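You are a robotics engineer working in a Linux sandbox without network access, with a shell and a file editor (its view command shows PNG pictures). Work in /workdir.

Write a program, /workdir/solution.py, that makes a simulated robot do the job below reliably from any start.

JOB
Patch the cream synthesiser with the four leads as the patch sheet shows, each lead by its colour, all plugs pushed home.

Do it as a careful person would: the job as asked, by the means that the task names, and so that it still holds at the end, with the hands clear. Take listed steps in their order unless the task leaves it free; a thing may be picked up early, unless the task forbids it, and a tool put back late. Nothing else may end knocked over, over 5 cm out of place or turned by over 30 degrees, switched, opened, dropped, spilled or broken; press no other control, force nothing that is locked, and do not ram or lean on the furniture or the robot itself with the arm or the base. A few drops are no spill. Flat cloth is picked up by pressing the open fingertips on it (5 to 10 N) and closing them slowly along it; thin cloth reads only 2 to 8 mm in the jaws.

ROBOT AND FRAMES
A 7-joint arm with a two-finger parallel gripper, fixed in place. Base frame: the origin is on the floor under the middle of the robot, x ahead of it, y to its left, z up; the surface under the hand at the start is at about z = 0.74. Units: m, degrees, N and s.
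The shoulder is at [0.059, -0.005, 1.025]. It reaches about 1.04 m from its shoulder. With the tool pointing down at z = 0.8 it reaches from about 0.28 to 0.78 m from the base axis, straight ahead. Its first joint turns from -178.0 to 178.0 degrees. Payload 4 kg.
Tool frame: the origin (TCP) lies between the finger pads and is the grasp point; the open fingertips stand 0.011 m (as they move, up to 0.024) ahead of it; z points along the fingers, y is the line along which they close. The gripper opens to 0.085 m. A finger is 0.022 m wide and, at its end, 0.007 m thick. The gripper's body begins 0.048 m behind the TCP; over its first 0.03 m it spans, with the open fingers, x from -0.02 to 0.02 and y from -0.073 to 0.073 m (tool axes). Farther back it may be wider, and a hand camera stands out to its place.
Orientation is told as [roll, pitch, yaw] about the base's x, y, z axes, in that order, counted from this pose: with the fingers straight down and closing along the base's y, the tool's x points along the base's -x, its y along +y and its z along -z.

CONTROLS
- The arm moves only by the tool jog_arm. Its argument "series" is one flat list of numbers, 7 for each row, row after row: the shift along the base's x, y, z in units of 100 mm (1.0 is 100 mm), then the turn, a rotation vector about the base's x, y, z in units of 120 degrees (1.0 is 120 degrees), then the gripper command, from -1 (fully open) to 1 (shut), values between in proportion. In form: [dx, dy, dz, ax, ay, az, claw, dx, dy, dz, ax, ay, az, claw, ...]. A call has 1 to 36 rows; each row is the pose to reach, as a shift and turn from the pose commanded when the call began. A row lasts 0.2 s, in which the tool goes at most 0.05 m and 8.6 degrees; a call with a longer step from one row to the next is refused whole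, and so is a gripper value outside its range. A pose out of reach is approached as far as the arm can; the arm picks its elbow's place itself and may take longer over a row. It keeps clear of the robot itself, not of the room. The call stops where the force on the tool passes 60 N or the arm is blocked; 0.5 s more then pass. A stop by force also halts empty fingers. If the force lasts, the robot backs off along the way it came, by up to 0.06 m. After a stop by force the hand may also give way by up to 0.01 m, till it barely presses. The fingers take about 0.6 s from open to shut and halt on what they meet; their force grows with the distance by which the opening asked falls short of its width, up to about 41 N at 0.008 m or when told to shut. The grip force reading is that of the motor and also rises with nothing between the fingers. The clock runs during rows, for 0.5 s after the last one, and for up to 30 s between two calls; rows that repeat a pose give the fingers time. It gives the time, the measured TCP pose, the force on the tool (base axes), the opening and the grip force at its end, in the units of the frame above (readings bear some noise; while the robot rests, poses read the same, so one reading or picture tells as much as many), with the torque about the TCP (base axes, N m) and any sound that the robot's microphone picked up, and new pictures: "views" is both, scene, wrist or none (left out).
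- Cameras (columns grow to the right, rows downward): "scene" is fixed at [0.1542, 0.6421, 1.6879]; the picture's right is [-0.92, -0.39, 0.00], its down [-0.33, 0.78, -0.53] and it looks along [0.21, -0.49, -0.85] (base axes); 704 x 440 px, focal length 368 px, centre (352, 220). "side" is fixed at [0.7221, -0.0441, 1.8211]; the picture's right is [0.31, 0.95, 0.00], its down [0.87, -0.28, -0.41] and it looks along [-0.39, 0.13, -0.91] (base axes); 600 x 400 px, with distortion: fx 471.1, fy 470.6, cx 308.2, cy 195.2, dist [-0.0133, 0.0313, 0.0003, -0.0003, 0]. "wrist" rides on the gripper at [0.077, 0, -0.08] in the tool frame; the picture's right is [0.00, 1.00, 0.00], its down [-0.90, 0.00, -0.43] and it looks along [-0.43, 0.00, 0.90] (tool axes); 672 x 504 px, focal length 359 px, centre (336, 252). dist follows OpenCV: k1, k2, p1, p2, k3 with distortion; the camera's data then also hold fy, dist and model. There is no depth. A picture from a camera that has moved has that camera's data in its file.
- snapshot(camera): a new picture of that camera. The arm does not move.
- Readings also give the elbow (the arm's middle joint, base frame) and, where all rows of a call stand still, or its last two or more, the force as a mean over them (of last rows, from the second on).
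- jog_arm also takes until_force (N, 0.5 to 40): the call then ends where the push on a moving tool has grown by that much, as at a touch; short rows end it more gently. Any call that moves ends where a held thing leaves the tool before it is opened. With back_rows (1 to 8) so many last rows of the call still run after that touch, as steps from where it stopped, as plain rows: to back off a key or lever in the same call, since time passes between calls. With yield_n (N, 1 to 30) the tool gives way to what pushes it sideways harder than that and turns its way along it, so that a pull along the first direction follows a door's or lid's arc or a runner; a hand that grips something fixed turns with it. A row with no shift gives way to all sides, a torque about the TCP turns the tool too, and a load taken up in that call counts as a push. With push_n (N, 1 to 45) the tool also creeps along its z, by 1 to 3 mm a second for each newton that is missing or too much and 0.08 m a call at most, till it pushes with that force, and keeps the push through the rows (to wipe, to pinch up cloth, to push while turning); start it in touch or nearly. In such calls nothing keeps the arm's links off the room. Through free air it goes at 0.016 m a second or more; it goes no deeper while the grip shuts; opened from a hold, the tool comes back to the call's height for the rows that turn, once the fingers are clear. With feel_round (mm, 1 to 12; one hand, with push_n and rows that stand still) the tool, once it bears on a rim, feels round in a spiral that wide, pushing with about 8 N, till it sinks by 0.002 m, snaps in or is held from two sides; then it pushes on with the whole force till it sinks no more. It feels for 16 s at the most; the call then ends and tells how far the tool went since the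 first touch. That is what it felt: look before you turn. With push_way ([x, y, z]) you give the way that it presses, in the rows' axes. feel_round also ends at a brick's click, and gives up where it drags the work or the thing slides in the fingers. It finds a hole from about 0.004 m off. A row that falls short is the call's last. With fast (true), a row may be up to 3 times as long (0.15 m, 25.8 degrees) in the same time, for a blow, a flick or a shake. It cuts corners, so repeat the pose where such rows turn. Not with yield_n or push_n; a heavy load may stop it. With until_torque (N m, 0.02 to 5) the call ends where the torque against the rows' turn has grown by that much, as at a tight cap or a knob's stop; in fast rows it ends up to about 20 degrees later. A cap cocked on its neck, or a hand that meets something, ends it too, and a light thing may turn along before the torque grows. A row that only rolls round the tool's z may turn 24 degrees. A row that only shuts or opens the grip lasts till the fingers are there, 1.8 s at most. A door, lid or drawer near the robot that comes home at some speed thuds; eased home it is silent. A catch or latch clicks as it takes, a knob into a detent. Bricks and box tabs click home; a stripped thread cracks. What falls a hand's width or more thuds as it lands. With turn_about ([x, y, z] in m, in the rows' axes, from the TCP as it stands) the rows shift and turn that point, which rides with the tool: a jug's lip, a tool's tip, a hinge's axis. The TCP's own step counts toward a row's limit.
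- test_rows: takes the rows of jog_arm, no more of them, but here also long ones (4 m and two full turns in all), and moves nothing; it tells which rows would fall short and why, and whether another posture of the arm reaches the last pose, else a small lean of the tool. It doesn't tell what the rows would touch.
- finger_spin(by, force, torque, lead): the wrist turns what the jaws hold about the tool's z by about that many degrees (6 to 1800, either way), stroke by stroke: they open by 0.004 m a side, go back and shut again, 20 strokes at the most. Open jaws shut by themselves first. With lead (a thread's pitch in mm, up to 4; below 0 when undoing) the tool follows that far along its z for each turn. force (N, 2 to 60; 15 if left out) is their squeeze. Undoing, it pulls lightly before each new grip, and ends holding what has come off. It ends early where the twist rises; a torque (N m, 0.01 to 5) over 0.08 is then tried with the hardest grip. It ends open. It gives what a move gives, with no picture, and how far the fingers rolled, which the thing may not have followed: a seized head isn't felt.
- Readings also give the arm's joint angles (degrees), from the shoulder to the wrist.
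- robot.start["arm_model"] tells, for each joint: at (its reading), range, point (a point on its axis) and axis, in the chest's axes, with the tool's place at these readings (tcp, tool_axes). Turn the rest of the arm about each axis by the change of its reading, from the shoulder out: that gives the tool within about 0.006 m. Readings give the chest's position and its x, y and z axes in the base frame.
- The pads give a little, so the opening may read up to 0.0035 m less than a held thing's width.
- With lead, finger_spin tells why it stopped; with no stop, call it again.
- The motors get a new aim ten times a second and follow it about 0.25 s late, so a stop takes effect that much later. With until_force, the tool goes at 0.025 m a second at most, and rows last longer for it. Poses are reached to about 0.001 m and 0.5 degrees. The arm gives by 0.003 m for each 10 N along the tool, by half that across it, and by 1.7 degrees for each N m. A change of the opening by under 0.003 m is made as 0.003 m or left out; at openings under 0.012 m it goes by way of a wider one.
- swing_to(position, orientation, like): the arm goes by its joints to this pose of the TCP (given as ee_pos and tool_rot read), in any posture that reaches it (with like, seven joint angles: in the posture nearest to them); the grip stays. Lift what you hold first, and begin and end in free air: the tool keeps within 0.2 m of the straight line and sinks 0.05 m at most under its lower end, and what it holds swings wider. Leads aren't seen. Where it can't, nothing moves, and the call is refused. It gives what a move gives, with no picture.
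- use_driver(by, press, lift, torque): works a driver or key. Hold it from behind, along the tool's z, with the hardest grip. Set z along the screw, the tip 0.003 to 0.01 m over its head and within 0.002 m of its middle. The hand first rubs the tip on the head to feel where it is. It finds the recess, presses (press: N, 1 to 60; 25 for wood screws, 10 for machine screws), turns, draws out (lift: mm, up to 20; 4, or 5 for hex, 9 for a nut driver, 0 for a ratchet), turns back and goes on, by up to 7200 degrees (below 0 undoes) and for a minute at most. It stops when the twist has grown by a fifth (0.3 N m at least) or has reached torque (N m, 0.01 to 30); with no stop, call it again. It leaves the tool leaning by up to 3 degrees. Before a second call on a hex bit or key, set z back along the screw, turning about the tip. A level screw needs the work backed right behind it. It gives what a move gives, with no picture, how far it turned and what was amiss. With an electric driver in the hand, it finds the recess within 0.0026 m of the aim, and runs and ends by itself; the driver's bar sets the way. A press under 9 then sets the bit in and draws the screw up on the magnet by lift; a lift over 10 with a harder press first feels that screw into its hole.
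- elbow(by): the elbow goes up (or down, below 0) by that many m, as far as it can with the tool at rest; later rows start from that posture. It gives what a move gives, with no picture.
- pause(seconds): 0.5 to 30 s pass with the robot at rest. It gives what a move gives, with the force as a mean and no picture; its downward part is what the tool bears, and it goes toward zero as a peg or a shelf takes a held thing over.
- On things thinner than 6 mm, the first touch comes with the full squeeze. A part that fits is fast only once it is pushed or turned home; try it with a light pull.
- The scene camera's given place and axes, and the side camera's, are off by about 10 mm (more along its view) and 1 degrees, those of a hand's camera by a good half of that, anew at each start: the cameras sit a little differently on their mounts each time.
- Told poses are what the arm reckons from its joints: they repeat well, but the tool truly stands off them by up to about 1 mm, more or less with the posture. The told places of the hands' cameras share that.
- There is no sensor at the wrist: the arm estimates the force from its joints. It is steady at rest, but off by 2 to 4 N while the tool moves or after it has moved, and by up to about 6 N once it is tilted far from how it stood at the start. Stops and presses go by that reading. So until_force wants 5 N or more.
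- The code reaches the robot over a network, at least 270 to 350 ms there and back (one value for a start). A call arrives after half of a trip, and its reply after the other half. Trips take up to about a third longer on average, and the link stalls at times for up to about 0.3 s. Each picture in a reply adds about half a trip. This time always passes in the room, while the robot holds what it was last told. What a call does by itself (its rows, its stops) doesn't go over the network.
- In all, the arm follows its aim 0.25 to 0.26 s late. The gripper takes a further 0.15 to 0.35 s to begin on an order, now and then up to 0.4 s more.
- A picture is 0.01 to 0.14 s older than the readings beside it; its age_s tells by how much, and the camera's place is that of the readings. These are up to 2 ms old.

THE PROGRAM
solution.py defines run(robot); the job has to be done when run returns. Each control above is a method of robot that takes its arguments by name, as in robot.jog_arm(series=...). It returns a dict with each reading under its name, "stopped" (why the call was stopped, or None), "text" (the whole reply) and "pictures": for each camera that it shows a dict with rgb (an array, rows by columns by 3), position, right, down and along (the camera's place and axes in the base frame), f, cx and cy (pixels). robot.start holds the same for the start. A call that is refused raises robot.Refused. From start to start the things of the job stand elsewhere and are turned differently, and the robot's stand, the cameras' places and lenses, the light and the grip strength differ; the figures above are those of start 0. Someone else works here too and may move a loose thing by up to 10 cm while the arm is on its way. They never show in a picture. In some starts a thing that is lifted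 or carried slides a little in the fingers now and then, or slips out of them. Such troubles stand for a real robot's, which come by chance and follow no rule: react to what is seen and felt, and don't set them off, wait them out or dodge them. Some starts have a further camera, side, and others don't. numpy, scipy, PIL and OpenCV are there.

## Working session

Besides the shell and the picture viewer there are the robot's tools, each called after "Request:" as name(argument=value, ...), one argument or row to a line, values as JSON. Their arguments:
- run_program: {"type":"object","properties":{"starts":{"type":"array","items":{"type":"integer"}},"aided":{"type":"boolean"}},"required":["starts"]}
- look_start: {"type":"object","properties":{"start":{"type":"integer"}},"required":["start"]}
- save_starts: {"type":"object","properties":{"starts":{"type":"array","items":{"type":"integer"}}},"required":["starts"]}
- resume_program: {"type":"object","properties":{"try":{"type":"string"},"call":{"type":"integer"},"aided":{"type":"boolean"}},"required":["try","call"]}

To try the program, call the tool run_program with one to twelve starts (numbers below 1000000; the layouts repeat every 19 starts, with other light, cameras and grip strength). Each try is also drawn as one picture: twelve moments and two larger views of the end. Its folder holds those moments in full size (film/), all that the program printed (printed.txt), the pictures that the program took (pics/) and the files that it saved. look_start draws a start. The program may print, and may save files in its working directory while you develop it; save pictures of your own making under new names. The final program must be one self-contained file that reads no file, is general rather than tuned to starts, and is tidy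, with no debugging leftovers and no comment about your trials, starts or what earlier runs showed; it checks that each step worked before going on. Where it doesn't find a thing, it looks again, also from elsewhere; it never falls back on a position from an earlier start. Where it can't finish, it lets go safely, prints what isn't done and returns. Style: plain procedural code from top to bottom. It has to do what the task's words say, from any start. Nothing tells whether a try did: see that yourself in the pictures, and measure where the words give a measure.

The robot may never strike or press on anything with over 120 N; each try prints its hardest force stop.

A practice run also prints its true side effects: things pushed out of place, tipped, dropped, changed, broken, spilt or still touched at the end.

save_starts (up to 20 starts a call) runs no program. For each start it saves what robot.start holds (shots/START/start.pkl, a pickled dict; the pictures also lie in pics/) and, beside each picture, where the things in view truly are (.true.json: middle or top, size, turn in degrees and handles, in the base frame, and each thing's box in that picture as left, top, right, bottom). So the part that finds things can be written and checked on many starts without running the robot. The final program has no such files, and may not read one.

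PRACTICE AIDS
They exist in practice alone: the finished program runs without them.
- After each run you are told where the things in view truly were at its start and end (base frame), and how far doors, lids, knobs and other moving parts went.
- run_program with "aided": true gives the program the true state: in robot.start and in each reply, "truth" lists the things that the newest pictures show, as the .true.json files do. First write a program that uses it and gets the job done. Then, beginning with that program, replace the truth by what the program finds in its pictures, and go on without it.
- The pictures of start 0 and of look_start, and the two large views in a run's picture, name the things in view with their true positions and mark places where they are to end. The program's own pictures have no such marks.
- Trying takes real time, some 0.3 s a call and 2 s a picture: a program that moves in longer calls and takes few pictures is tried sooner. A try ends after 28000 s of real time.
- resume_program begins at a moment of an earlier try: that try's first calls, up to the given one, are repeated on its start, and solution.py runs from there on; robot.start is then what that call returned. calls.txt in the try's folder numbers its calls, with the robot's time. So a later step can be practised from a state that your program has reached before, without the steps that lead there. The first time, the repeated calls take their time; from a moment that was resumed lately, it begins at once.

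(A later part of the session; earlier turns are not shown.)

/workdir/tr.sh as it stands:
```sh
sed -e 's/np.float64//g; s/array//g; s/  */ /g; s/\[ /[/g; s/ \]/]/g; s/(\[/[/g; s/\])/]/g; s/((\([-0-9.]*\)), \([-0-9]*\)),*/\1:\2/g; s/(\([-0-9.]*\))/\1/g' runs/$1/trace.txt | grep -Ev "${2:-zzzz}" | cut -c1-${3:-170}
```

```bash
cd /workdir; for d in runs/033_*; do echo -n "${d#runs/}: "; awk '$3~/^[A-Z]+[0-9]?$/ && $3!="TEXT" || $3=="fishing" || $3=="anew" {printf "%s@%s ",$3,$1} $3=="plan"{n++} $3=="pushed"&&$4=="False"{printf "pF@%s ",$1} END{print " plans",n}' $d/trace.txt; done; sh tr.sh 033_start67 'hold|holes|offset|again|aim|entered|lifted|TEXT None : snap|swept|leant|slid|wires|gripped|pushed True|carried True' 150 | cut -c1-150 | head -50
```

```text
033_start58: NOLEAN@49 NOLEAN@73 pF@440  plans 10
033_start59: REGRIP@118 SNAG@131 SHORT@134 REGRIP@323 MISS@363 MISS@368 pF@378  plans 8
033_start60: NOFOLLOW@101  plans 9
033_start61: NOLEAN@51 pF@350 pF@364 TRAPPED@366 pF@386 pF@399 TRAPPED@401 anew@409 REGRIP@422 pF@428  plans 9
033_start62: REGRIP@221  plans 8
033_start65: NOPLAN@91 NOSLID@358 TAUT@441 MOVED@453 BLOCKED@481 NOPICK@483 SNAG@511 SNAG@517 SNAG@523 SNAG@529 SNAG@535 NOPICK@564 NOPICK@583  plans 16
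033_start66: MOVED@53 fishing@84 NOPLAN@84 MOVED@124 MOVED@161 REGRIP@280 REGRIP@375 fishing@414 NOPLAN@414 REFUSED@416 REFUSED@416 REFUSED@416 REFUSED@416 fishing@432  plans 9
033_start67: REFUSED@98 REFUSED@98 REFUSED@98 REGRIP@338 TAUT@431 MOVED@436 MOVED@441 REFUSED@442 REFUSED@442 TAUT@444 TAUT@446 REFUSED@446 REFUSED@446 TAUT@448 MOVED@452 GIVEUP@453 REGRIP@611 REFUSED@623 REFUSED@628 REFUSED@628 REFUSED@628  plans 12
033_start68: REFUSED@66 REFUSED@66 REFUSED@66 REFUSED@168 REFUSED@168 REFUSED@168 pF@218 pF@231 TRAPPED@233 pF@255 pF@268 TRAPPED@270 SHORT@277 anew@278 MOVED@331 MISS@431 pF@441 REFUSED@461 REFUSED@461 REFUSED@461  plans 8
033_start72: NOPLAN@73 REGRIP@266  plans 8
033_start73: pF@159 NOSLID@398 REGRIP@453 pF@460 pF@474 TRAPPED@476 REGRIP@495  plans 9
033_start74: NOLEAN@145 NOPLAN@165 GIVEUP@254 REFUSED@491 REFUSED@491 REFUSED@491  plans 10
28 71 known [0.4215 0.2237 0.7979 -1.5218] [0.0057 0.0047 -0.0107 0.0102 -0.0016 0.0035] {'red': [(0, 0), (1, 0)], 'blue': [(1, 1), (3, 0)], 'yellow':
36 84 survey blue [([0.3714, -0.0359, 0.7476], [-1. , -0.09, -0.], 0.82), ([0.3677, 0.0042, 0.7476], [-1. , -0.09, -0.01], 0.81)]
36 84 plan 3.5755 (50, False, -10, 0.046) 0.024 False (3, 0) [7. 59. 22. 80. -10. 95. -152.]
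75 182 survey blue [([0.3625, 0.0222, 0.7488], [-0.97, -0.22, -0.05], 0.79)]
75 182 plan 7.5177 (np.int6423, True) 0.024 True None [4. 40. -2. 91. 2. 49. -16.]
98 258 REFUSED swing_to it found no way there; nothing moved
98 258 REFUSED swing_to it found no way there; nothing moved
98 258 REFUSED swing_to it found no way there; nothing moved
115 294 survey blue [([0.3683, 0.0244, 0.7477], [-0.99, -0.11, -0.02], 0.82)]
115 294 plan 7.9395 (np.int6424, False) 0.024 True None [9. 42. 9. 88. -8. 51. -123.]
146 391 survey blue [([0.3647, 0.0261, 0.7479], [-0.99, -0.11, -0.07], 0.74)]
146 391 plan 9.0903 (np.int6428, True) 0.024 True None [3. 39. -4. 91. 3. 50. 145.]
199 537 survey blue [([0.2333, 0.0701, 0.7482], [-0.99, 0.15, 0.], 0.79)]
199 537 plan 3.5463 (30, False, 0, 0.046) 0.024 True (1, 1) [-14. 35. -29. 125. 6. 52. 152.]
210 582 corner -0.0002 [0.185 -0.105] 17 0.0 [0.23 -0.16 0.22] [2.3 -2.1 -1.5]
225 614 corner 0.0447 [0.185 -0.105] 18 0.0 [0.23 -0.16 0.25] [2.3 -1.2 -0.4]
256 681 survey yellow [([0.3169, -0.0695, 0.7478], [-1. , 0.05, -0.05], 0.79), ([0.3176, -0.1094, 0.7481], [-1. , 0.01, -0.04], 0.77)]
256 681 plan 1.4434 (55, False, 0, 0.046) 0.024 False (3, 2) [6. 59. 31. 89. -7. 89. -152.]
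297 776 survey yellow [([0.3072, -0.0409, 0.7482], [-0.78, -0.62, -0.04], 0.79)]
297 776 plan 2.4617 (30, False, 0, 0.046) 0.024 True (2, 0) [23. 33. 21. 120. 5. 52. -149.]
328 849 corner -0.0081 [0.185 -0.105] 17 0.0 [0.24 -0.15 0.25] [4.5 -2.3 -2.5]
338 872 REGRIP 0.0141 [2.5 -1. -1.3]
361 918 survey green [([0.3244, -0.2072, 0.7474], [-0.99, 0.14, -0.01], 0.85), ([0.3297, -0.1675, 0.7475], [-0.99, 0.14, -0.03], 0.83)]
361 918 plan 1.6305 (55, False, 0, 0.046) 0.024 False (2, 1) [-11. 63. 27. 76. -2. 96. -152.]
400 1004 survey green [([0.3465, -0.0506, 0.7473], [-0.67, -0.74, -0.02], 0.81)]
400 1004 plan 2.9018 (30, False, 0, 0.046) 0.024 True (1, 2) [21. 35. 16. 115. 12. 53. -147.]
431 1081 TAUT [5.4 -10.3 -1.8]
433 1085 corner -0.0214 [0.185 -0.105] 18 0.0 [0.24 -0.15 0.25] [4.2 0.6 -2.7]
436 1089 MOVED 0.2646401 False [-0.019 -0.0114 0. -0.1309]
438 1094 corner -0.0214 [0.185 -0.105] 18 0.0 [0.23 -0.15 0.25] [5.8 1.4 -4.9]
441 1098 MOVED 0.37256402 True [-0.0175 -0.0072 0. -0.13]
442 1101 REFUSED swing_to it found no way there; nothing moved
442 1101 REFUSED swing_to it found no way there; nothing moved
444 1104 TAUT [9. 3.9 -4.8]
446 1107 TAUT [10.1 1.8 -7.4]
446 1107 REFUSED swing_to it found no way there; nothing moved
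446 1107 REFUSED swing_to it found no way there; nothing moved
448 1111 TAUT [10.8 0.5 -8.8]
449 1113 corner -0.0214 [0.185 -0.105] 16 1.0 [0.23 -0.16 0.22] [2.2 -1.6 1.1]
452 1118 MOVED 0.36189845 True [-0.031 -0.0067 0. -0.197]
453 1118 GIVEUP 0.0141
475 1178 survey green [([0.3393, -0.0436, 0.754], [0.38, 0.88, -0.29], 0.74)]
475 1178 plan 1.5202 (55, False, 25, 0.046) 0.024 False (1, 2) [-43. 39. 2. 119. -37. 60. 126.]
517 1283 survey red [([0.328 , 0.5326, 0.7472], [-1. , -0.08, -0.02], 0.86), ([0.3248, 0.5726, 0.7473], [-1. , -0.08, -0.02], 0.85)]
517 1283 plan 2.6082 (15, False, 0, 0.046) 0.024 True (0, 0) [57. 63. -6. 45. -6. 81. 125.]
570 1405 survey red [([0.3699, 0.4576, 0.7472], [-0.56, 0.83, -0.02], 0.89)]
570 1405 plan 1.984 (0, False, 0, 0.046) 0.024 True (1, 0) [57. 45. 2. 80. -1. 54. 69.]
600 1474 corner 0.0077 [-0.185 0.105] 14 0.0 [-0.23 0.16 0.16] [3. -1.8 0.1]
611 1497 REGRIP 0.0141 [4. -1.2 -0.9]
623 1523 REFUSED swing_to it found no way there; nothing moved
```

```bash
cd /workdir; ls; wc -l src/*; cat build.sh; cat tr.sh
```

```text
az.py
base.py
build.sh
c1.py
dev.py
e1.py
e10.py
e11.py
e12.py
e2.py
e3.py
e30.py
e4.py
e5.py
e6.py
e7.py
e8.py
e9.py
ed.py
fin.py
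g1.py
holdbench.pkl
keep_011.py
kin.py
kn.py
mkres.py
mont.py
o1.txt
o2.txt
pics
runs
shots
solution.py
sp.py
src
src_011
src_016
src_017
src_018
src_029
src_033
src_old
src_peel
start0
sy.py
t1.py
t10.py
t11.py
t12.py
t12a.py
t13.py
t14.py
t15.py
t16.py
t17.py
t18.py
t19.py
t2.py
t20.py
t21.py
t22.py
t23.py
t24.py
t25.py
t26.py
t3.py
t30.py
t31.py
t32.py
t33.py
t34.py
t35.py
t36.py
t37.py
t38.py
t39.py
t4.py
t40.py
t41.py
t42.py
t43.py
t44.py
t45.py
t5.py
t6.py
t7.py
t8.py
t9.py
tr.sh
v
x.py
x0.npy
x_data.py
  113 src/a_head.py
   51 src/b_cam.py
  159 src/c_synth.py
   78 src/d_arm.py
  113 src/e_room.py
  174 src/f_move.py
   52 src/g_sheet.py
  301 src/h_plug.py
  197 src/i_survey.py
  266 src/j_plan.py
  419 src/k_act.py
   94 src/l_main.py
   42 src/z_debug.py
 2059 total
cd /workdir && cat src/[a-z]_*.py > solution.py && python3 -c "import ast;ast.parse(open('solution.py').read())" && wc -l solution.py
sed -e 's/np.float64//g; s/array//g; s/  */ /g; s/\[ /[/g; s/ \]/]/g; s/(\[/[/g; s/\])/]/g; s/((\([-0-9.]*\)), \([-0-9]*\)),*/\1:\2/g; s/(\([-0-9.]*\))/\1/g' runs/$1/trace.txt | grep -Ev "${2:-zzzz}" | cut -c1-${3:-170}
```

```bash
cd /workdir; cat src/k_act.py
```

```text
# ---------------------------------------------------------------- handling a plug

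def holding():
    return W.gap > 0.003


def on_barrel():
    return 0.0105 < W.gap < 0.016


def held_tip():
    return W.p + W.R @ W.hold.tip


def tip_to(place, **options):
    return glide(place - W.R @ W.hold.tip, **options)


def approach(p, R=None):
    """Go the last bit of the way to a grip gently. Tells whether nothing was in the way."""
    for force in (7, 10):
        glide(p, R, step=0.002, until_force=force)
        if np.linalg.norm(W.p - p) < 0.002:
            return True
    return False


def look_again(plug):
    """The plug as one more picture shows it, or None if it or the synthesiser has been moved."""
    pic = snapshot()
    plug = refine_plug(plug.pics + [pic], plug)
    shown = sample(unhidden(pic), project(pic, plug.tip - np.c_[np.r_[0:PLUG_LENGTH:0.005]] * plug.axis)[None]).mean()
    fit = plug_score([pic], plug.colour, plug.tip[None], plug.axis[None], 1.6)[0]
    trace('again', fit, shown, plug.quality)
    return None if follow_synth([pic]) or fit < 0.5 * ramp(shown, 0.3, 0.8) - 0.02 else plug


def pick(plan):
    """Grip the planned plug, if it still lies there, and lift it. Tells whether it is held."""
    update_room(W.loose)
    set_fingers(plan.grip.opening)
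    plug = None if not travel(plan.q) else look_again(plan.plug) if plan.plug.quality else plan.plug
    p, R = (k[0] for k in grip_poses([plan.grip], (plug or plan.plug).tip, (plug or plan.plug).axis))
    W.tried.append((p, R))
    if plug is not None:
        if pull(p + 0.016 * plug_frame(plug.axis) @ plan.grip.back, R) and approach(p):
            if plan.grip.on_cable:
                touch_down(0.004)
            W.hold = hold_of(plan.grip, plug.colour)
            W.lay = [*zip(*W.courses.pop(plug.colour, ((), ()))[:2]), synth_uv(plug.middle)]
            set_fingers(0.0)
        else:
            trace('BLOCKED', W.p - p, W.force, pic=True)
        trace('gripped', W.gap, W.force)
        gripped = W.gap
        pull(W.p + HOVER * UP)
        update_room([other for other in W.loose if other is not plan.plug], plug.colour)
        if W.opening == 0 and (plan.grip.on_cable or holding() and W.gap > gripped - 0.005):
            return True
        set_fingers(OPENING)
    trace('NOPICK', plug is None, W.gap)
    return False


def clear_corner(margin=0.01):
    """A half-patched lead that lies round a corner of the synthesiser would catch under it: lift it out over there."""
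    corners, colour = np.array([(u, v) for u in (-1, 1) for v in (-1, 1)]) * SYNTH_HALF, W.hold.colour
    tail = W.hold.tip - PLUG_LENGTH * W.hold.axis
    hull = cv2.convexHull(np.float32([*W.lay, synth_uv(W.p + W.R @ tail), *(SOCKETS[s] for s in W.patch[colour])]))
    inside = [cv2.pointPolygonTest(hull, tuple(corner), True) for corner in corners]
    if not anchors(colour) or max(inside) < -margin:
        return
    corner = corners[np.argmax(inside)]
    update_room(carried=colour)
    tails = np.array([synth_point(*(corner + out * np.sign(corner)), height)
                      for out in (0.05, 0.03, 0.01) for height in np.r_[0.25:0.07:-0.03]])
    downward = Rotation.align_vectors([-UP], [W.R[:, 2]])[0].as_rotvec()
    for part in (0.0, 0.5, 1.0):  # a hand that leans reaches less far
        R = np.tile(turn(part * downward) @ W.R, (len(tails), 1, 1))
        p = tails - R @ tail
        q, good = inverse(p, R, np.tile(W.q, (len(tails), 1)))
        good &= (slack(colour, tails) > 0.02) & (np.minimum(hand_room(p, R, W.gap), arm_room(q)) > 0.02)
        if any(travel(q[k], W.hold) for k in np.flatnonzero(good & (sinking(W.room.ceiling, p, R) == 0))[:3]):
            break
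    trace('corner', max(inside), corner, good.sum(), part, np.round([*synth_uv(W.p + W.R @ tail), (W.p + W.R @ tail - W.synth[:3])[2]], 2), W.force)


def set_down():
    """Lower the held plug to what lies under it."""
    W.last_seen[W.hold.colour] = W.p + W.R @ W.hold.middle
    W.last_seen[W.hold.colour][2] = support(W.p)
    lowest = min(held_tip()[2], W.p[2] + (finger_points(W.gap) @ W.R[2]).min())
    if not touch_down(max(lowest - support(W.p) - 0.012, 0.001), force=8, step=0.005):
        touch_down(0.016)
    jog(0.001 * UP)


def let_go():
    set_fingers(OPENING + 0.002)
    pull(W.p + HOVER * UP)


def lean_over(first):
    """With the plug lying between the loosened fingers, lean the hand over and grip anew. Tells whether it holds."""
    axis, middle = unit(W.R @ W.hold.axis * [1, 1, 0]), W.p + W.R @ W.hold.middle
    plug = plug_at(W.hold.colour, np.r_[middle[:2], support(middle) + BARREL_RADIUS], axis)
    tilts = np.linspace(first.kind[0], 55, 2 + (55 - first.kind[0]) // 6)
    p, R = grip_poses([grip(tilt, depth=0.0035) for tilt in tilts], plug.tip, axis)
    W.tried.append((p[-1], R[-1]))
    if abs(middle[2] - plug.middle[2]) > 0.006 or not on_barrel():
        trace('NOLEAN', middle, W.gap)
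        return False
    set_fingers(0.018)
    glide(p[0], R[0], step=0.005, until_force=8)
    if send(p[1:] - W.p, Rotation.from_matrix(R[1:] @ W.R.T).as_rotvec(), until_force=12)["stopped"]:
        trace('LEANSTOP', W.force, W.p - p[-1], pic=True)
        return False
    grips = [grip(tilt, way=0.044) for tilt in (55, 50, 45)]
    for look in range(4):  # the plug may slide along with the fingers as they follow it
        plug = find_slid(snapshot(), plug)
        if plug is None:
            trace('NOSLID')
            return False
        plug = plug_at(plug.colour, np.r_[plug.middle[:2], support(middle) + BARREL_RADIUS], axis)
        p, R = grip_poses(grips, plug.tip, axis)
        free = height_over(W.room.fingers, np.r_[PALM, finger_points(0.018)], p, R) > 0
        k = np.argmax(free + (hand_room(p, R, 0.018) > 0) / 2)
        lag = (p[k] - W.p) @ axis
        trace('slid', (p[k] - W.p) @ plug_frame(axis), free, k)
        if look == 3 or not free[k]:
            break
        if not approach(p[k], R[k]):
            trace('NOFOLLOW', W.force, pic=True)
            return False
        if abs(lag) < 0.007:
            lag /= 2
            break
    if not -0.022 < lag < 0.016:
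        trace('LAG', lag)
        return False
    W.hold = hold_of(grip(np.degrees(np.arcsin(W.R[:, 2] @ axis)), way=0.044 + lag), plug.colour)
    set_fingers(0.0)
    trace('leant', W.gap, W.force, lag)
    return on_barrel() and pull(W.p + HOVER * UP)


def see_hold():
    """Measure anew how the plug sits in the hand. Gives the picture, or None if the hold is unknown."""
    pic = snapshot()
    hold = measure_hold(pic, W.hold) if holding() else None
    if hold is None:
        return None
    if W.hold.quality and np.linalg.norm(hold.tip - W.hold.tip) < 0.002 and hold.axis @ W.hold.axis > 0.998:
        W.hold = plug_at(hold.colour, (hold.middle + W.hold.middle) / 2, unit(hold.axis + W.hold.axis), hold.quality)
    elif hold.quality > 0.6 or W.hold.quality < 0.55:  # a cable across the plug can mislead a poor fit
        W.hold = hold
    return pic


def carry_over(socket):
    """Take the held plug to stand over a socket. Tells whether it got there."""
    update_room([plug for plug in W.loose if plug.colour != W.hold.colour], W.hold.colour)
    for _, q in rate_pluggings(W.hold, socket, W.q)[:4]:
        if holding() and travel(q, W.hold):
            return True
        if taut(W.hold):
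            clear_corner(margin=1.0)
    return False


def refind_socket(pic, socket):
    """The socket's place as this picture shows it, or None if the holes aren't where they were."""
    holes = find_holes(pic, 0.004, 0.003)
    trace('holes', len(holes), socket in holes)
    if not holes:
        return None
    offsets = np.array([0 * UP] + [on_level(pic, pixel, W.synth[2] + NUT) - NUT * UP - socket_point(s)
                                   for s, pixel in holes.items()])
    weights = np.array([3.0] + [1 / (0.03 + np.linalg.norm(socket_point(s) - socket_point(socket))) for s in holes])
    agreed = np.linalg.norm(offsets[:, None] - offsets, axis=2) < 0.001
    weights *= agreed[np.argmax(agreed @ weights * (agreed.sum(1) > 1))]  # a hole that nothing confirms may be half hidden
    trace('offset', np.average(offsets, 0, weights**2), (weights > 0).sum())
    return socket_point(socket) + np.average(offsets, 0, weights**2)


def aim(socket):
    """Bring the held plug upright over its socket, looking after each move. Gives the socket's place, or None.

    If the synthesiser has moved, the lead may have caught and towed it, so it isn't followed far.
    """
    moves = 0
    for k in range(8):
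        pic = see_hold()
        moved = pic is not None and follow_synth([pic])
        moves += moved
        if moved and moves < 3:
            clear_corner(margin=1.0)
            if carry_over(socket):
                continue
        target = None if pic is None or moved else refind_socket(pic, socket)
        if target is None:
            return None
        lean = Rotation.align_vectors([-UP], [W.R @ W.hold.axis])[0]
        R, off = lean.as_matrix() @ W.R, held_tip() - target
        trace('aim', off, np.degrees(lean.magnitude()))
        if lean.magnitude() > np.radians(6):
            if not carry_over(socket):
                return None
        elif np.hypot(*off[:2]) > max(0.0015, 0.0006 * k) or off[2] > 0.02 or lean.magnitude() > np.radians(2):
            pull(target + 0.016 * UP - R @ W.hold.tip, R)
        else:
            return target
    return None


def enter(target):
    """Lower the plug gently, at the target and then just beside it. Tells whether its pin went into the socket."""
    behind = unit(-W.R[:, 2] * [1, 1, 0])
    for back, side in 0.0018 * np.array([(0, 0), (1, 0), (-1, 0), (0, 1), (0, -1), (2, 0), (-2, 0)]):
        tip_to(target + back * behind + side * np.cross(UP, behind) + 0.005 * UP)
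        for force in (7, 10):
            touch_down(held_tip()[2] - target[2] + ENTRY, force=force)
            trace('entered', held_tip() - target, W.force)
            if held_tip()[2] < target[2] - 0.007:
                return holding()
        trace('MISS', pic=True)
        jog(0.005 * UP)
    return False


def make_room(target):
    """If the hand has no room to push the entered plug home as it holds it, grip it anew. Tells whether it is held."""
    home = (target - PIN * UP - W.R @ W.hold.tip)[None], W.R[None]
    if hand_room(*home, OPENING) < -0.001 or height_over(W.room.fingers, finger_points(W.gap), *home) < 0.003:
        set_fingers(OPENING)
        W.hold = hold_of(grip(55), W.hold.colour)
        R = upright(W.hold, np.arctan2(-W.R[1, 2], -W.R[0, 2]))
        pull(target - (ENTRY + 0.001) * UP - R @ W.hold.tip, R)
        set_fingers(0.0)
        trace('REGRIP', W.gap, W.force, pic=True)
    return holding()


def push_home(target, extra):
    """Push the held plug down its socket in small steps, then ease off. Tells whether it snapped home.

    Near home the push may grow by extra newtons over what the way there took.
    """
    home, rest, stiffest = target[2] - PIN - 0.001, W.force[2], 0.0
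    W.snapped = False
    jog(min(home + 0.005 - held_tip()[2], 0) * UP, step=0.004, hold=2)
    steps = []
    for _ in range(14):
        left, force = held_tip()[2] - home, W.force[2] - rest
        steps.append((round(left * 1000, 1), round(force)))
        stiffest = max(stiffest, force) if left > 0.007 else stiffest
        if W.snapped or left < -0.002 or force > 42 or (left < 0.007 and force > max(stiffest, 12) + extra):
            break
        jog(-0.003 * UP, hold=2)
    if W.snapped:
        jog(-0.002 * UP, hold=2)
    trace('pushed', W.snapped, steps, held_tip() - target, W.force)
    jog(np.clip((W.force[2] - rest) / ARM_STIFFNESS, 0, 0.018) * UP, step=0.005)
    return W.snapped


def standing_hold(way, depth):
    """The hold of a plug that stands upright in the fingers as they lean now, gripped so far from its tip."""
    return hold_of(grip(np.degrees(np.arcsin(-W.R[2, 2])), way=way, depth=depth), W.hold.colour)


def shift_grip(target, way, depth):
    """Grip the plug that stands a little proud in the socket anew, so far from its tip."""
    set_fingers(OPENING)
    W.hold = standing_hold(way, depth)
    tip_to(target + (0.004 - PIN) * UP, step=0.01)
    set_fingers(0.0)
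    trace('shifted', way, W.gap, pic=True)


def push_by_shoulder(target):
    """Push a standing plug with the fingertips behind its barrel, where they can't slide. Tells whether it snapped."""
    for way in BARREL_END + np.array([0.005, 0.01, 0.016]):
        shift_grip(target, way, 0.007)
        if not on_barrel():
            W.hold = standing_hold(BARREL_END - 0.001, 0.007)
            return holding() and push_home(target, 40)
    return False


def sweep(target, way, stroke):
    """With the held plug's pin, push a lead that lies by the socket along the panel, as far as there is room."""
    tips = target + np.c_[np.r_[-0.014:stroke:0.002]] * way
    p = tips - W.R @ W.hold.tip
    free = widen(W.room.fingers, 0.01)[cell(tips)] < W.synth[2] + 0.005
    free &= hand_room(p, np.tile(W.R, (len(p), 1, 1)), W.gap) > 0.003
    p = p[np.cumprod(free) > 0]
    trace('sweep', way, len(p))
    if len(p):
        glide(p[0] + 0.012 * UP)
        glide(p[0], step=0.004)
        glide(p[-1], step=0.005, until_force=7)
        trace('swept', W.force, pic=True)
        jog(0.012 * UP)


def stays_home(socket):
    """Whether a plug that has snapped is still down once the fingers are open; a lead under it lifts it again."""
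    set_fingers(OPENING)
    height, fit = standing_height([snapshot()], socket)
    trace('stays', height, fit)
    W.snapped = fit < 0.5 or height < 0.0018
    return W.snapped


def come_anew(socket):
    """Lift the held plug high, so that a loop of its lead slides off the pin, and come back from another side."""
    W.trapped.append((socket, W.R[:, 2]))
    lifts = np.c_[np.r_[0:0.27:0.01]] * UP
    tail = held_tip() + PLUG_LENGTH * UP
    pull(W.p + lifts[np.sum(slack(W.hold.colour, tail + lifts[1:]) > 0.04)])
    trace('anew', held_tip() - socket_point(socket), W.force, pic=True)
    carry_over(socket)


def seat(socket):
    """Push the held plug home; while a lead lies under its barrel, pull it out and get that lead out of the way.

    Tells whether the plug ends in the socket. W.snapped tells whether it is home.
    """
    W.snapped, misses, traps, first = False, 0, 0, np.arctan2(W.R[1, 1], W.R[0, 1])
    while misses < 2:
        target = aim(socket)
        if target is None:
            break
        if not enter(target):
            misses += 1
            tip_to(target + 0.016 * UP)
            continue
        if not make_room(target):
            break
        if push_home(target, 10) or push_by_shoulder(target) and stays_home(socket):
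            return True
        trace('TRAPPED', pic=True)
        traps += 1
        shift_grip(target, MIDDLE, 0.0055)
        if traps == 9 or not holding():
            return holding()
        tip_to(target + 0.016 * UP, step=0.005)
        if not see_hold():
            return True
        if traps % 2:
            sweep(target, heading(first + 1.2 * (traps - 1)), 0.035 + 0.004 * traps)
            tip_to(target + 0.016 * UP)
        else:
            come_anew(socket)
    return False


def leave_standing(socket):
    """Open the fingers round a plug that stands in its socket, and draw them off it."""
    W.seated[socket], W.tried = W.hold.colour, []
    W.unsnapped = W.unsnapped - {socket} if W.snapped else W.unsnapped | {socket}
    set_fingers(OPENING + 0.002)
    jog(-0.04 * W.R[:, 2], step=0.012)


def carry_out(plan):
    """Take the planned plug to a better place, to its socket, or both; if that fails, lay it back."""
    if not pick(plan):
        return
    colour, back = plan.plug.colour, plan.q
    if plan.there is not None:
        p = forward(plan.there[None])[0][0]
        if not plan.grip.on_cable and np.linalg.norm(p - W.p) > 0.08:
            clear_corner()
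        arrived = pull(p) if plan.hoist else travel(plan.there, W.hold)
        trace('carried', arrived, W.gap)
        set_down()
        back = plan.there if arrived else back
        if not (arrived and plan.socket and lean_over(plan.grip)):
            W.moves[colour] += 1
            return let_go()
    seen = on_barrel() and see_hold()
    if seen:
        clear_corner()
    if seen and carry_over(plan.socket) and seat(plan.socket):
        leave_standing(plan.socket)
        for other in W.loose:
            if other.colour == colour and other is not plan.plug:
                away = (other.middle - socket_point(plan.socket)) * [1, 1, 0]
                W.last_seen[colour] = other.middle - unit(away) * max(0, np.linalg.norm(away) - 0.32)
        return
    trace('GIVEUP', W.gap, pic=True)
    if holding():
        travel(back, W.hold)
        set_down()
    let_go()


def push_again(socket):
    """Go to a plug that stands proud in its socket, and push it home."""
    W.hold, target = hold_of(grip(55), W.seated.pop(socket)), socket_point(socket)
    update_room()
    options = rate_pluggings(W.hold, socket, W.q)
    W.seated[socket] = W.hold.colour
    update_room()
    set_fingers(OPENING + 0.002)
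    for _, q in options[:4]:
        R = forward(q[None])[1][0]
        p = target + (0.025 - PIN) * UP - R @ W.hold.tip
        back, reached = inverse(p[None] - 0.04 * R[:, 2], R[None], q[None], ease=False)
        if reached[0] and travel(back[0]) and approach(p):
            push_by_shoulder(target)
            W.snapped |= socket not in W.unsnapped
            W.courses.pop(W.hold.colour, None)
            return leave_standing(socket)
```

```bash
cd /workdir; cat src/f_move.py src/e_room.py; sh tr.sh 033_start67 'zzzz' 200 | awk '$1>=395 && $1<=456'
```

```text
# ---------------------------------------------------------------- moving

def note(reply):
    """Keep the readings of a reply."""
    W.p, W.R = np.array(reply["ee_pos"]), rotation_of(reply["tool_rot"])
    W.q, W.force = np.radians(reply["joint angles"]), np.array(reply["force"])
    W.gap = reply["finger_gap"]
    W.snapped |= "snap" in reply["text"].partition("heard")[2]
    return reply


def send(shifts, rotvecs, **options):
    """Move the tool through rows of shifts and turns, with the fingers at their set opening."""
    claw = np.clip(1 - 2 * W.opening / 0.085, -1, 1)
    rows = np.c_[10 * shifts, np.degrees(rotvecs) / 120, np.full(len(shifts), claw)]
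    return note(W.robot.jog_arm(series=rows.ravel().tolist(), **options))


def jog(shift=(0, 0, 0), rotvec=(0, 0, 0), step=0.03, hold=0, **options):
    """Shift and turn the tool along a straight line, then stand still for some rows."""
    n = int(np.clip(np.ceil(max(np.linalg.norm(shift) / step, np.linalg.norm(rotvec) / 0.105)), 1, 36 - hold))
    parts = np.r_[np.arange(1, n + 1) / n, np.ones(hold)][:, None]
    return send(parts * shift, parts * rotvec, **options)


def glide(p, R=None, **options):
    rotvec = np.zeros(3) if R is None else Rotation.from_matrix(R @ W.R.T).as_rotvec()
    return jog(p - W.p, rotvec, **options)


def set_fingers(opening, hold=1):
    W.opening = opening
    return jog(hold=hold)


def touch_down(way, force=6, step=0.002):
    """Go down by way at the most, till something is felt. Tells whether it was."""
    return bool(jog(-way * UP, step=step, until_force=force)["stopped"])


def snapshot():
    """A picture of the hand camera, with the hand's state beside it."""
    return dict(W.robot.snapshot(camera="wrist")["pictures"]["wrist"], tcp=W.p, tool=W.R, gap=W.gap)


def swing(q):
    p, R = forward(q[None])[:2]
    note(W.robot.swing_to(position=p[0].tolist(), orientation=rpy_of(R[0]).tolist(), like=np.degrees(q).tolist()))


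def path_is_free(way, load):
    """Whether the hand, the arm and the plug that is the load stay clear between the given postures."""
    q = np.concatenate([np.linspace(a, b, int(abs(b - a).max() / 0.06) + 2) for a, b in zip(way, way[1:])])
    p, R = forward(q)[:2]
    rooms = [np.minimum(hand_room(p, R, min(W.gap, 0.04)), arm_room(q)) - 0.015, -sinking(W.room.ceiling, p, R)]
    if load is not None:
        rooms.append(height_over(W.room.palm, load.tip - np.c_[[0.0, 0.03, 0.06]] * load.axis, p, R) - 0.01)
        rooms.append(slack(load.colour, p + R @ (load.tip - PLUG_LENGTH * load.axis)))
    return all(room.min() >= min(0, room[0] - 0.002, room[-1] - 0.002) for room in rooms)


def find_way(start, goal, load=None):
    """Postures that lead from start to goal, with the TCP on a straight line or on an arch over it; or None."""
    ends = forward(np.array([start, goal]))[0]
    for arch in (0.0, 0.03, 0.06, 0.1, 0.16, 0.24):
        for n in (1, 2, 3, 5, 8):
            part = np.linspace(0, 1, n + 1)[:, None]
            line = ends[0] + part * (ends[1] - ends[0]) + arch * np.sqrt(4 * part * (1 - part)) * UP
            way = start + part * (goal - start)
            way, reached = inverse(line, np.eye(3), way, rounds=10, ease=False, turn_weight=0.0)
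            way[0], way[-1] = start, goal
            sag = np.linalg.norm(forward((way[1:] + way[:-1]) / 2)[0] - (line[1:] + line[:-1]) / 2, axis=1)
            if reached.all() and sag.max() < (0.045 if load is None else 0.025) and path_is_free(way, load):
                return list(way[1:])
    return None


def raised(q, extra):
    """The posture straight above q in which the hand is over the ceiling, or as near to it as the arm gets."""
    p, R = forward(q[None])[:2]
    depth = sinking(W.room.ceiling, p, R)[0] + extra
    lifts = np.linspace(depth + 0.012, 0.001, 8)[:, None] * UP
    higher, reached = inverse(p + lifts, R, np.tile(q, (8, 1)), rounds=12, ease=False)
    return higher[reached.argmax()] if depth and reached.any() else q


def pull(p, R=None):
    """Go to a pose slowly, giving up where something holds the hand back. Tells whether it got there."""
    return any(not glide(p, R, step=step, until_force=force)["stopped"] for step, force in ((0.01, 6), (0.005, 7)))


def rise(top):
    """Go straight up to a height; if a lead hangs on the hand, slip out of it. Tells whether the hand is free."""
    start, behind = W.p, unit(-W.R[:, 2] * [1, 1, 0] + 1e-3 * W.R[:, 0] * [1, 1, 0])
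    aside = np.cross(UP, behind)
    for dodge in (0 * UP, 0.07 * behind, -0.06 * behind, 0.13 * behind, 0.07 * aside, -0.07 * aside):
        if dodge.any():
            trace('SNAG', W.p - start, pic=True)
            level = np.r_[start[:2], max(start[2], W.p[2] - 0.06)]
            if hand_room(np.linspace(level, level + dodge, 10), np.tile(W.R, (10, 1, 1)), W.gap).min() < 0:
                continue
            pull(level)
            pull(level + dodge)
        if pull(np.r_[W.p[:2], top]):
            return True
    return False


def taut(load):
    """Whether the lead of a carried plug pulls at the synthesiser."""
    return load is not None and bool(anchors(load.colour)) and np.linalg.norm(W.force) > 10


def travel(goal, load=None):
    """Take the arm to a posture; under the ceiling it only goes straight up and down. Tells whether it got there."""
    if abs(goal - W.q).max() < 0.005:
        return True
    for extra in (0.0, 0.04, 0.1):
        start, end = raised(W.q, extra), raised(goal, extra)
        way = find_way(start, end, load)
        if way:
            break
    else:
        trace('NOPATH', load is not None)
        return False
    (top, over, p), (*_, R) = forward(np.array([start, end, goal]))[:2]
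    if start is not W.q:
        if not rise(top[2]):
            return False
        way = find_way(W.q, end, load) or (way if abs(W.q - start).max() < 0.1 else None)
    if way is None:
        trace('NOPATH2', load is not None)
        return False
    try:
        for q in way:
            swing(q)
            if taut(load):
                trace('TAUT', W.force, pic=True)
                return False
    except W.robot.Refused:
        return False
    return np.linalg.norm(over - W.p) < 0.01 and (end is goal or pull(p, R))


def slanted(azimuth, slant_deg):
    """The direction of a look that comes from the side of the azimuth, so far off the vertical."""
    slant = np.radians(slant_deg)
    return -np.sin(slant) * heading(azimuth) - np.cos(slant) * UP


def in_sight(target, direction):
    points = target - np.r_[0.012:0.15:0.004][:, None] * direction
    return (points[:, 2] > W.room.fixed[cell(points)]).all()


def look_at(target, distance, directions, tops=np.radians(np.r_[0:360:30])):
    """A picture of the target from the handiest of the directions, with its top toward one of the tops."""
    in_tool = turn([0, -np.radians(15), 0])  # puts the target where the fingers leave the picture free
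    p, R = [], []
    for direction in [d for d in directions if in_sight(target, d)] or directions:
        for top in tops:
            across = unit(np.cross(direction, heading(top)))
            R.append(np.c_[np.cross(across, direction), across, direction] @ in_tool.T)
            p.append(target - distance * direction - R[-1] @ CAMERA_IN_TOOL)
    p, R = np.array(p), np.array(R)
    free = hand_room(p, R, 0.04) > 0.03
    q = postures(p[free], R[free])[1]
    q = q[arm_room(q) > 0.02]
    for k in np.argsort(strain(q) + effort(q, W.q) + 30 * sinking(W.room.ceiling, *forward(q)[:2]))[:4]:
        if travel(q[k]):
            return snapshot()
    return None


# ---------------------------------------------------------------- room for the hand

MAP_STEP = 0.002
MAP = level_grid(np.array([0.55, 0.1, 0.0]), 0.45, 0.7, MAP_STEP)


def cell(points):
    index = np.rint((points[..., :2] - MAP[0, 0, :2]) / MAP_STEP).astype(int)
    return np.clip(index[..., 0], 0, MAP.shape[0] - 1), np.clip(index[..., 1], 0, MAP.shape[1] - 1)


def widen(image, radius):
    n = 2 * int(round(radius / MAP_STEP)) + 1
    return cv2.dilate(image, cv2.getStructuringElement(cv2.MORPH_ELLIPSE, (n, n)))


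def raise_bar(heights, a, b, radius, top):
    layer = np.zeros(heights.shape, np.float32)
    ends = [tuple(int(k) for k in cell(np.asarray(end))[::-1]) for end in (a, b)]
    cv2.line(layer, *ends, float(top), int(round(2 * radius / MAP_STEP)))
    np.maximum(heights, layer, out=heights)


def update_room(loose=(), carried=None):
    """Height maps of what the hand must not hit, also widened for palm and arm, and of what it is to pass over."""
    heights = (W.table + W.clutter).astype(np.float32)
    wires, ceiling = np.zeros_like(heights), np.zeros_like(heights)
    if W.sheet is not None:
        right, back = ((MAP - W.sheet[:3]) @ heading(W.sheet[3] + k) for k in (0, np.pi / 2))
        under = (abs(right) < 0.22) & (back > -0.105) & (back < 0.115)
        heights[under] = W.table + np.clip((back[under] + 0.085) / np.tan(SHEET_LEAN), 0.025, 0.275)
    if W.synth is not None:
        u, v = synth_uv(MAP)
        heights[off_synth(MAP) < 0.001] = W.synth[2]
        heights[(abs(abs(u) - 0.18) < 0.007) & (abs(v) < SYNTH_HALF[1] + 0.003)] = W.synth[2] + 0.003
        for knob in KNOBS:
            raise_bar(heights, synth_point(*knob), synth_point(*knob), 0.014, W.synth[2] + 0.026)
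        for socket, colour in W.seated.items():
            raise_bar(heights, socket_point(socket), socket_point(socket), 0.009, W.synth[2] + 0.048)
            if colour != carried and colour in W.courses:
                points = synth_point(*W.courses[colour])
                np.maximum.at(wires, cell(points), points[:, 2] + 0.004)
            elif colour != carried:
                raise_bar(wires, socket_point(socket), socket_point(socket), 0.15, W.synth[2] + 0.2)
        ceiling[off_synth(MAP) < 0.1] = W.synth[2] + 0.08
    fixed = heights.copy()
    for plug in loose:
        for first, last, radius in ((0.003, PIN, PIN_RADIUS), (PIN + 0.006, BARREL_END, BARREL_RADIUS)):
            a, b = plug.tip - first * plug.axis, plug.tip - last * plug.axis
            raise_bar(heights, a, b, radius, max(a[2], b[2]) + radius)
    wires = widen(wires, 0.016)
    W.room = SimpleNamespace(fixed=fixed, fingers=heights, palm=widen(heights, 0.008) + 0.005, wires=wires,
                             arm=ndimage.maximum_filter(heights, 55) + 0.055, ceiling=np.maximum(wires, ceiling))


def box_points(x, y, z, step):
    axes = [np.linspace(a, b, int(np.ceil((b - a) / step)) + 1) for a, b in (x, y, z)]
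    points = np.stack(np.meshgrid(*axes, indexing="ij"), -1)
    shell = np.ones(points.shape[:3], bool)
    shell[1:-1, 1:-1, 1:-1] = False
    return points[shell]


def finger_points(gap):
    """Points on the fingers in the tool's frame, for the narrow openings that are used here."""
    points = []
    for z in np.r_[0.024:-0.03:-0.005]:
        thick = np.interp(-z, [-0.024, 0.0, 0.027], [0.007, 0.011, 0.019])
        points += [(x, side * (gap / 2 + y), z) for x in np.linspace(-0.011, 0.011, 5) for side in (-1, 1)
                   for y in (0, thick / 2, thick)]
    return np.array(points)


def palm_points():
    """Points on the finger links, the gripper's body, the camera and the wrist in the tool's frame."""
    rings = [(r * np.cos(a), r * np.sin(a), z) for z, r in [(-0.085, 0.038)] + [(z, 0.047) for z in np.r_[-0.1:-0.32:-0.02]]
             for a in np.r_[0:2 * np.pi:0.3]]
    return np.concatenate([
        rings,
        box_points((-0.016, 0.016), (-0.034, 0.034), (-0.043, -0.031), 0.012),
        box_points((-0.02, 0.02), (-0.05, 0.05), (-0.06, -0.045), 0.014),
        box_points((-0.02, 0.02), (-0.066, 0.066), (-0.09, -0.064), 0.014),
        box_points((-0.052, -0.027), (-0.03, 0.03), (-0.124, -0.088), 0.014),
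        box_points((0.03, 0.092), (-0.016, 0.016), (-0.11, -0.083), 0.014),
        box_points((0.09, 0.101), (-0.016, 0.016), (-0.12, -0.1), 0.014),
        box_points((0.04, 0.083), (-0.046, 0.046), (-0.172, -0.141), 0.015)])


PALM = palm_points()
HAND = np.r_[PALM, finger_points(OPENING)[::4]]


def height_over(heights, points, p, R):
    placed = points @ R.transpose(0, 2, 1) + p[:, None]
    return (placed[..., 2] - heights[cell(placed)]).min(1)


def hand_room(p, R, gap):
    """For rows of tool poses: the least height of the hand over what lies under it."""
    return np.minimum(height_over(W.room.fingers, finger_points(gap), p, R), height_over(W.room.palm, PALM, p, R))


def sinking(heights, p, R, points=HAND):
    """For rows of tool poses: how far the hand is below the heights."""
    return np.maximum(0, -height_over(heights, points, p, R))


def arm_room(q):
    points = forward(q)[2]
    links = points[:, 3, None] + np.linspace(0, 1, 6)[:, None] * (points[:, 5] - points[:, 3])[:, None]
    return (links[..., 2] - W.room.arm[cell(links)]).min(1)
400 1004 survey green [([0.3465, -0.0506, 0.7473], [-0.67, -0.74, -0.02], 0.81)]
400 1004 plan 2.9018 (30, False, 0, 0.046) 0.024 True (1, 2) [21. 35. 16. 115. 12. 53. -147.]
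406 1022 again 0.9114 1.0 0.8189
409 1030 gripped 0.0141 [3.7 -2.1 0.4]
413 1044 carried True 0.0141
420 1055 slid [0.004 0.0058 -0.003] [True True True] 0
422 1059 leant 0.0144 [3.4 -1.1 0.] 0.002
424 1063 hold 0.892 [0.0269 -0.0074 0.0682] 53.8405
431 1081 TAUT [5.4 -10.3 -1.8]
433 1085 corner -0.0214 [0.185 -0.105] 18 0.0 [0.24 -0.15 0.25] [4.2 0.6 -2.7]
436 1089 hold 0.5829 [0.0337 -0.0047 0.0575] 59.0924
436 1089 MOVED 0.2646401 False [-0.019 -0.0114 0. -0.1309]
438 1094 corner -0.0214 [0.185 -0.105] 18 0.0 [0.23 -0.15 0.25] [5.8 1.4 -4.9]
441 1098 hold 0.4998 [0.0277 -0.0047 0.0682] 54.0814
441 1098 MOVED 0.37256402 True [-0.0175 -0.0072 0. -0.13]
442 1101 REFUSED swing_to it found no way there; nothing moved
442 1101 REFUSED swing_to it found no way there; nothing moved
444 1104 TAUT [9. 3.9 -4.8]
446 1107 TAUT [10.1 1.8 -7.4]
446 1107 REFUSED swing_to it found no way there; nothing moved
446 1107 REFUSED swing_to it found no way there; nothing moved
448 1111 TAUT [10.8 0.5 -8.8]
449 1113 corner -0.0214 [0.185 -0.105] 16 1.0 [0.23 -0.16 0.22] [2.2 -1.6 1.1]
452 1118 hold 0.5745 [0.0306 -0.004 0.0696] 46.6898
452 1118 MOVED 0.36189845 True [-0.031 -0.0067 0. -0.197]
453 1118 GIVEUP 0.0141
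```

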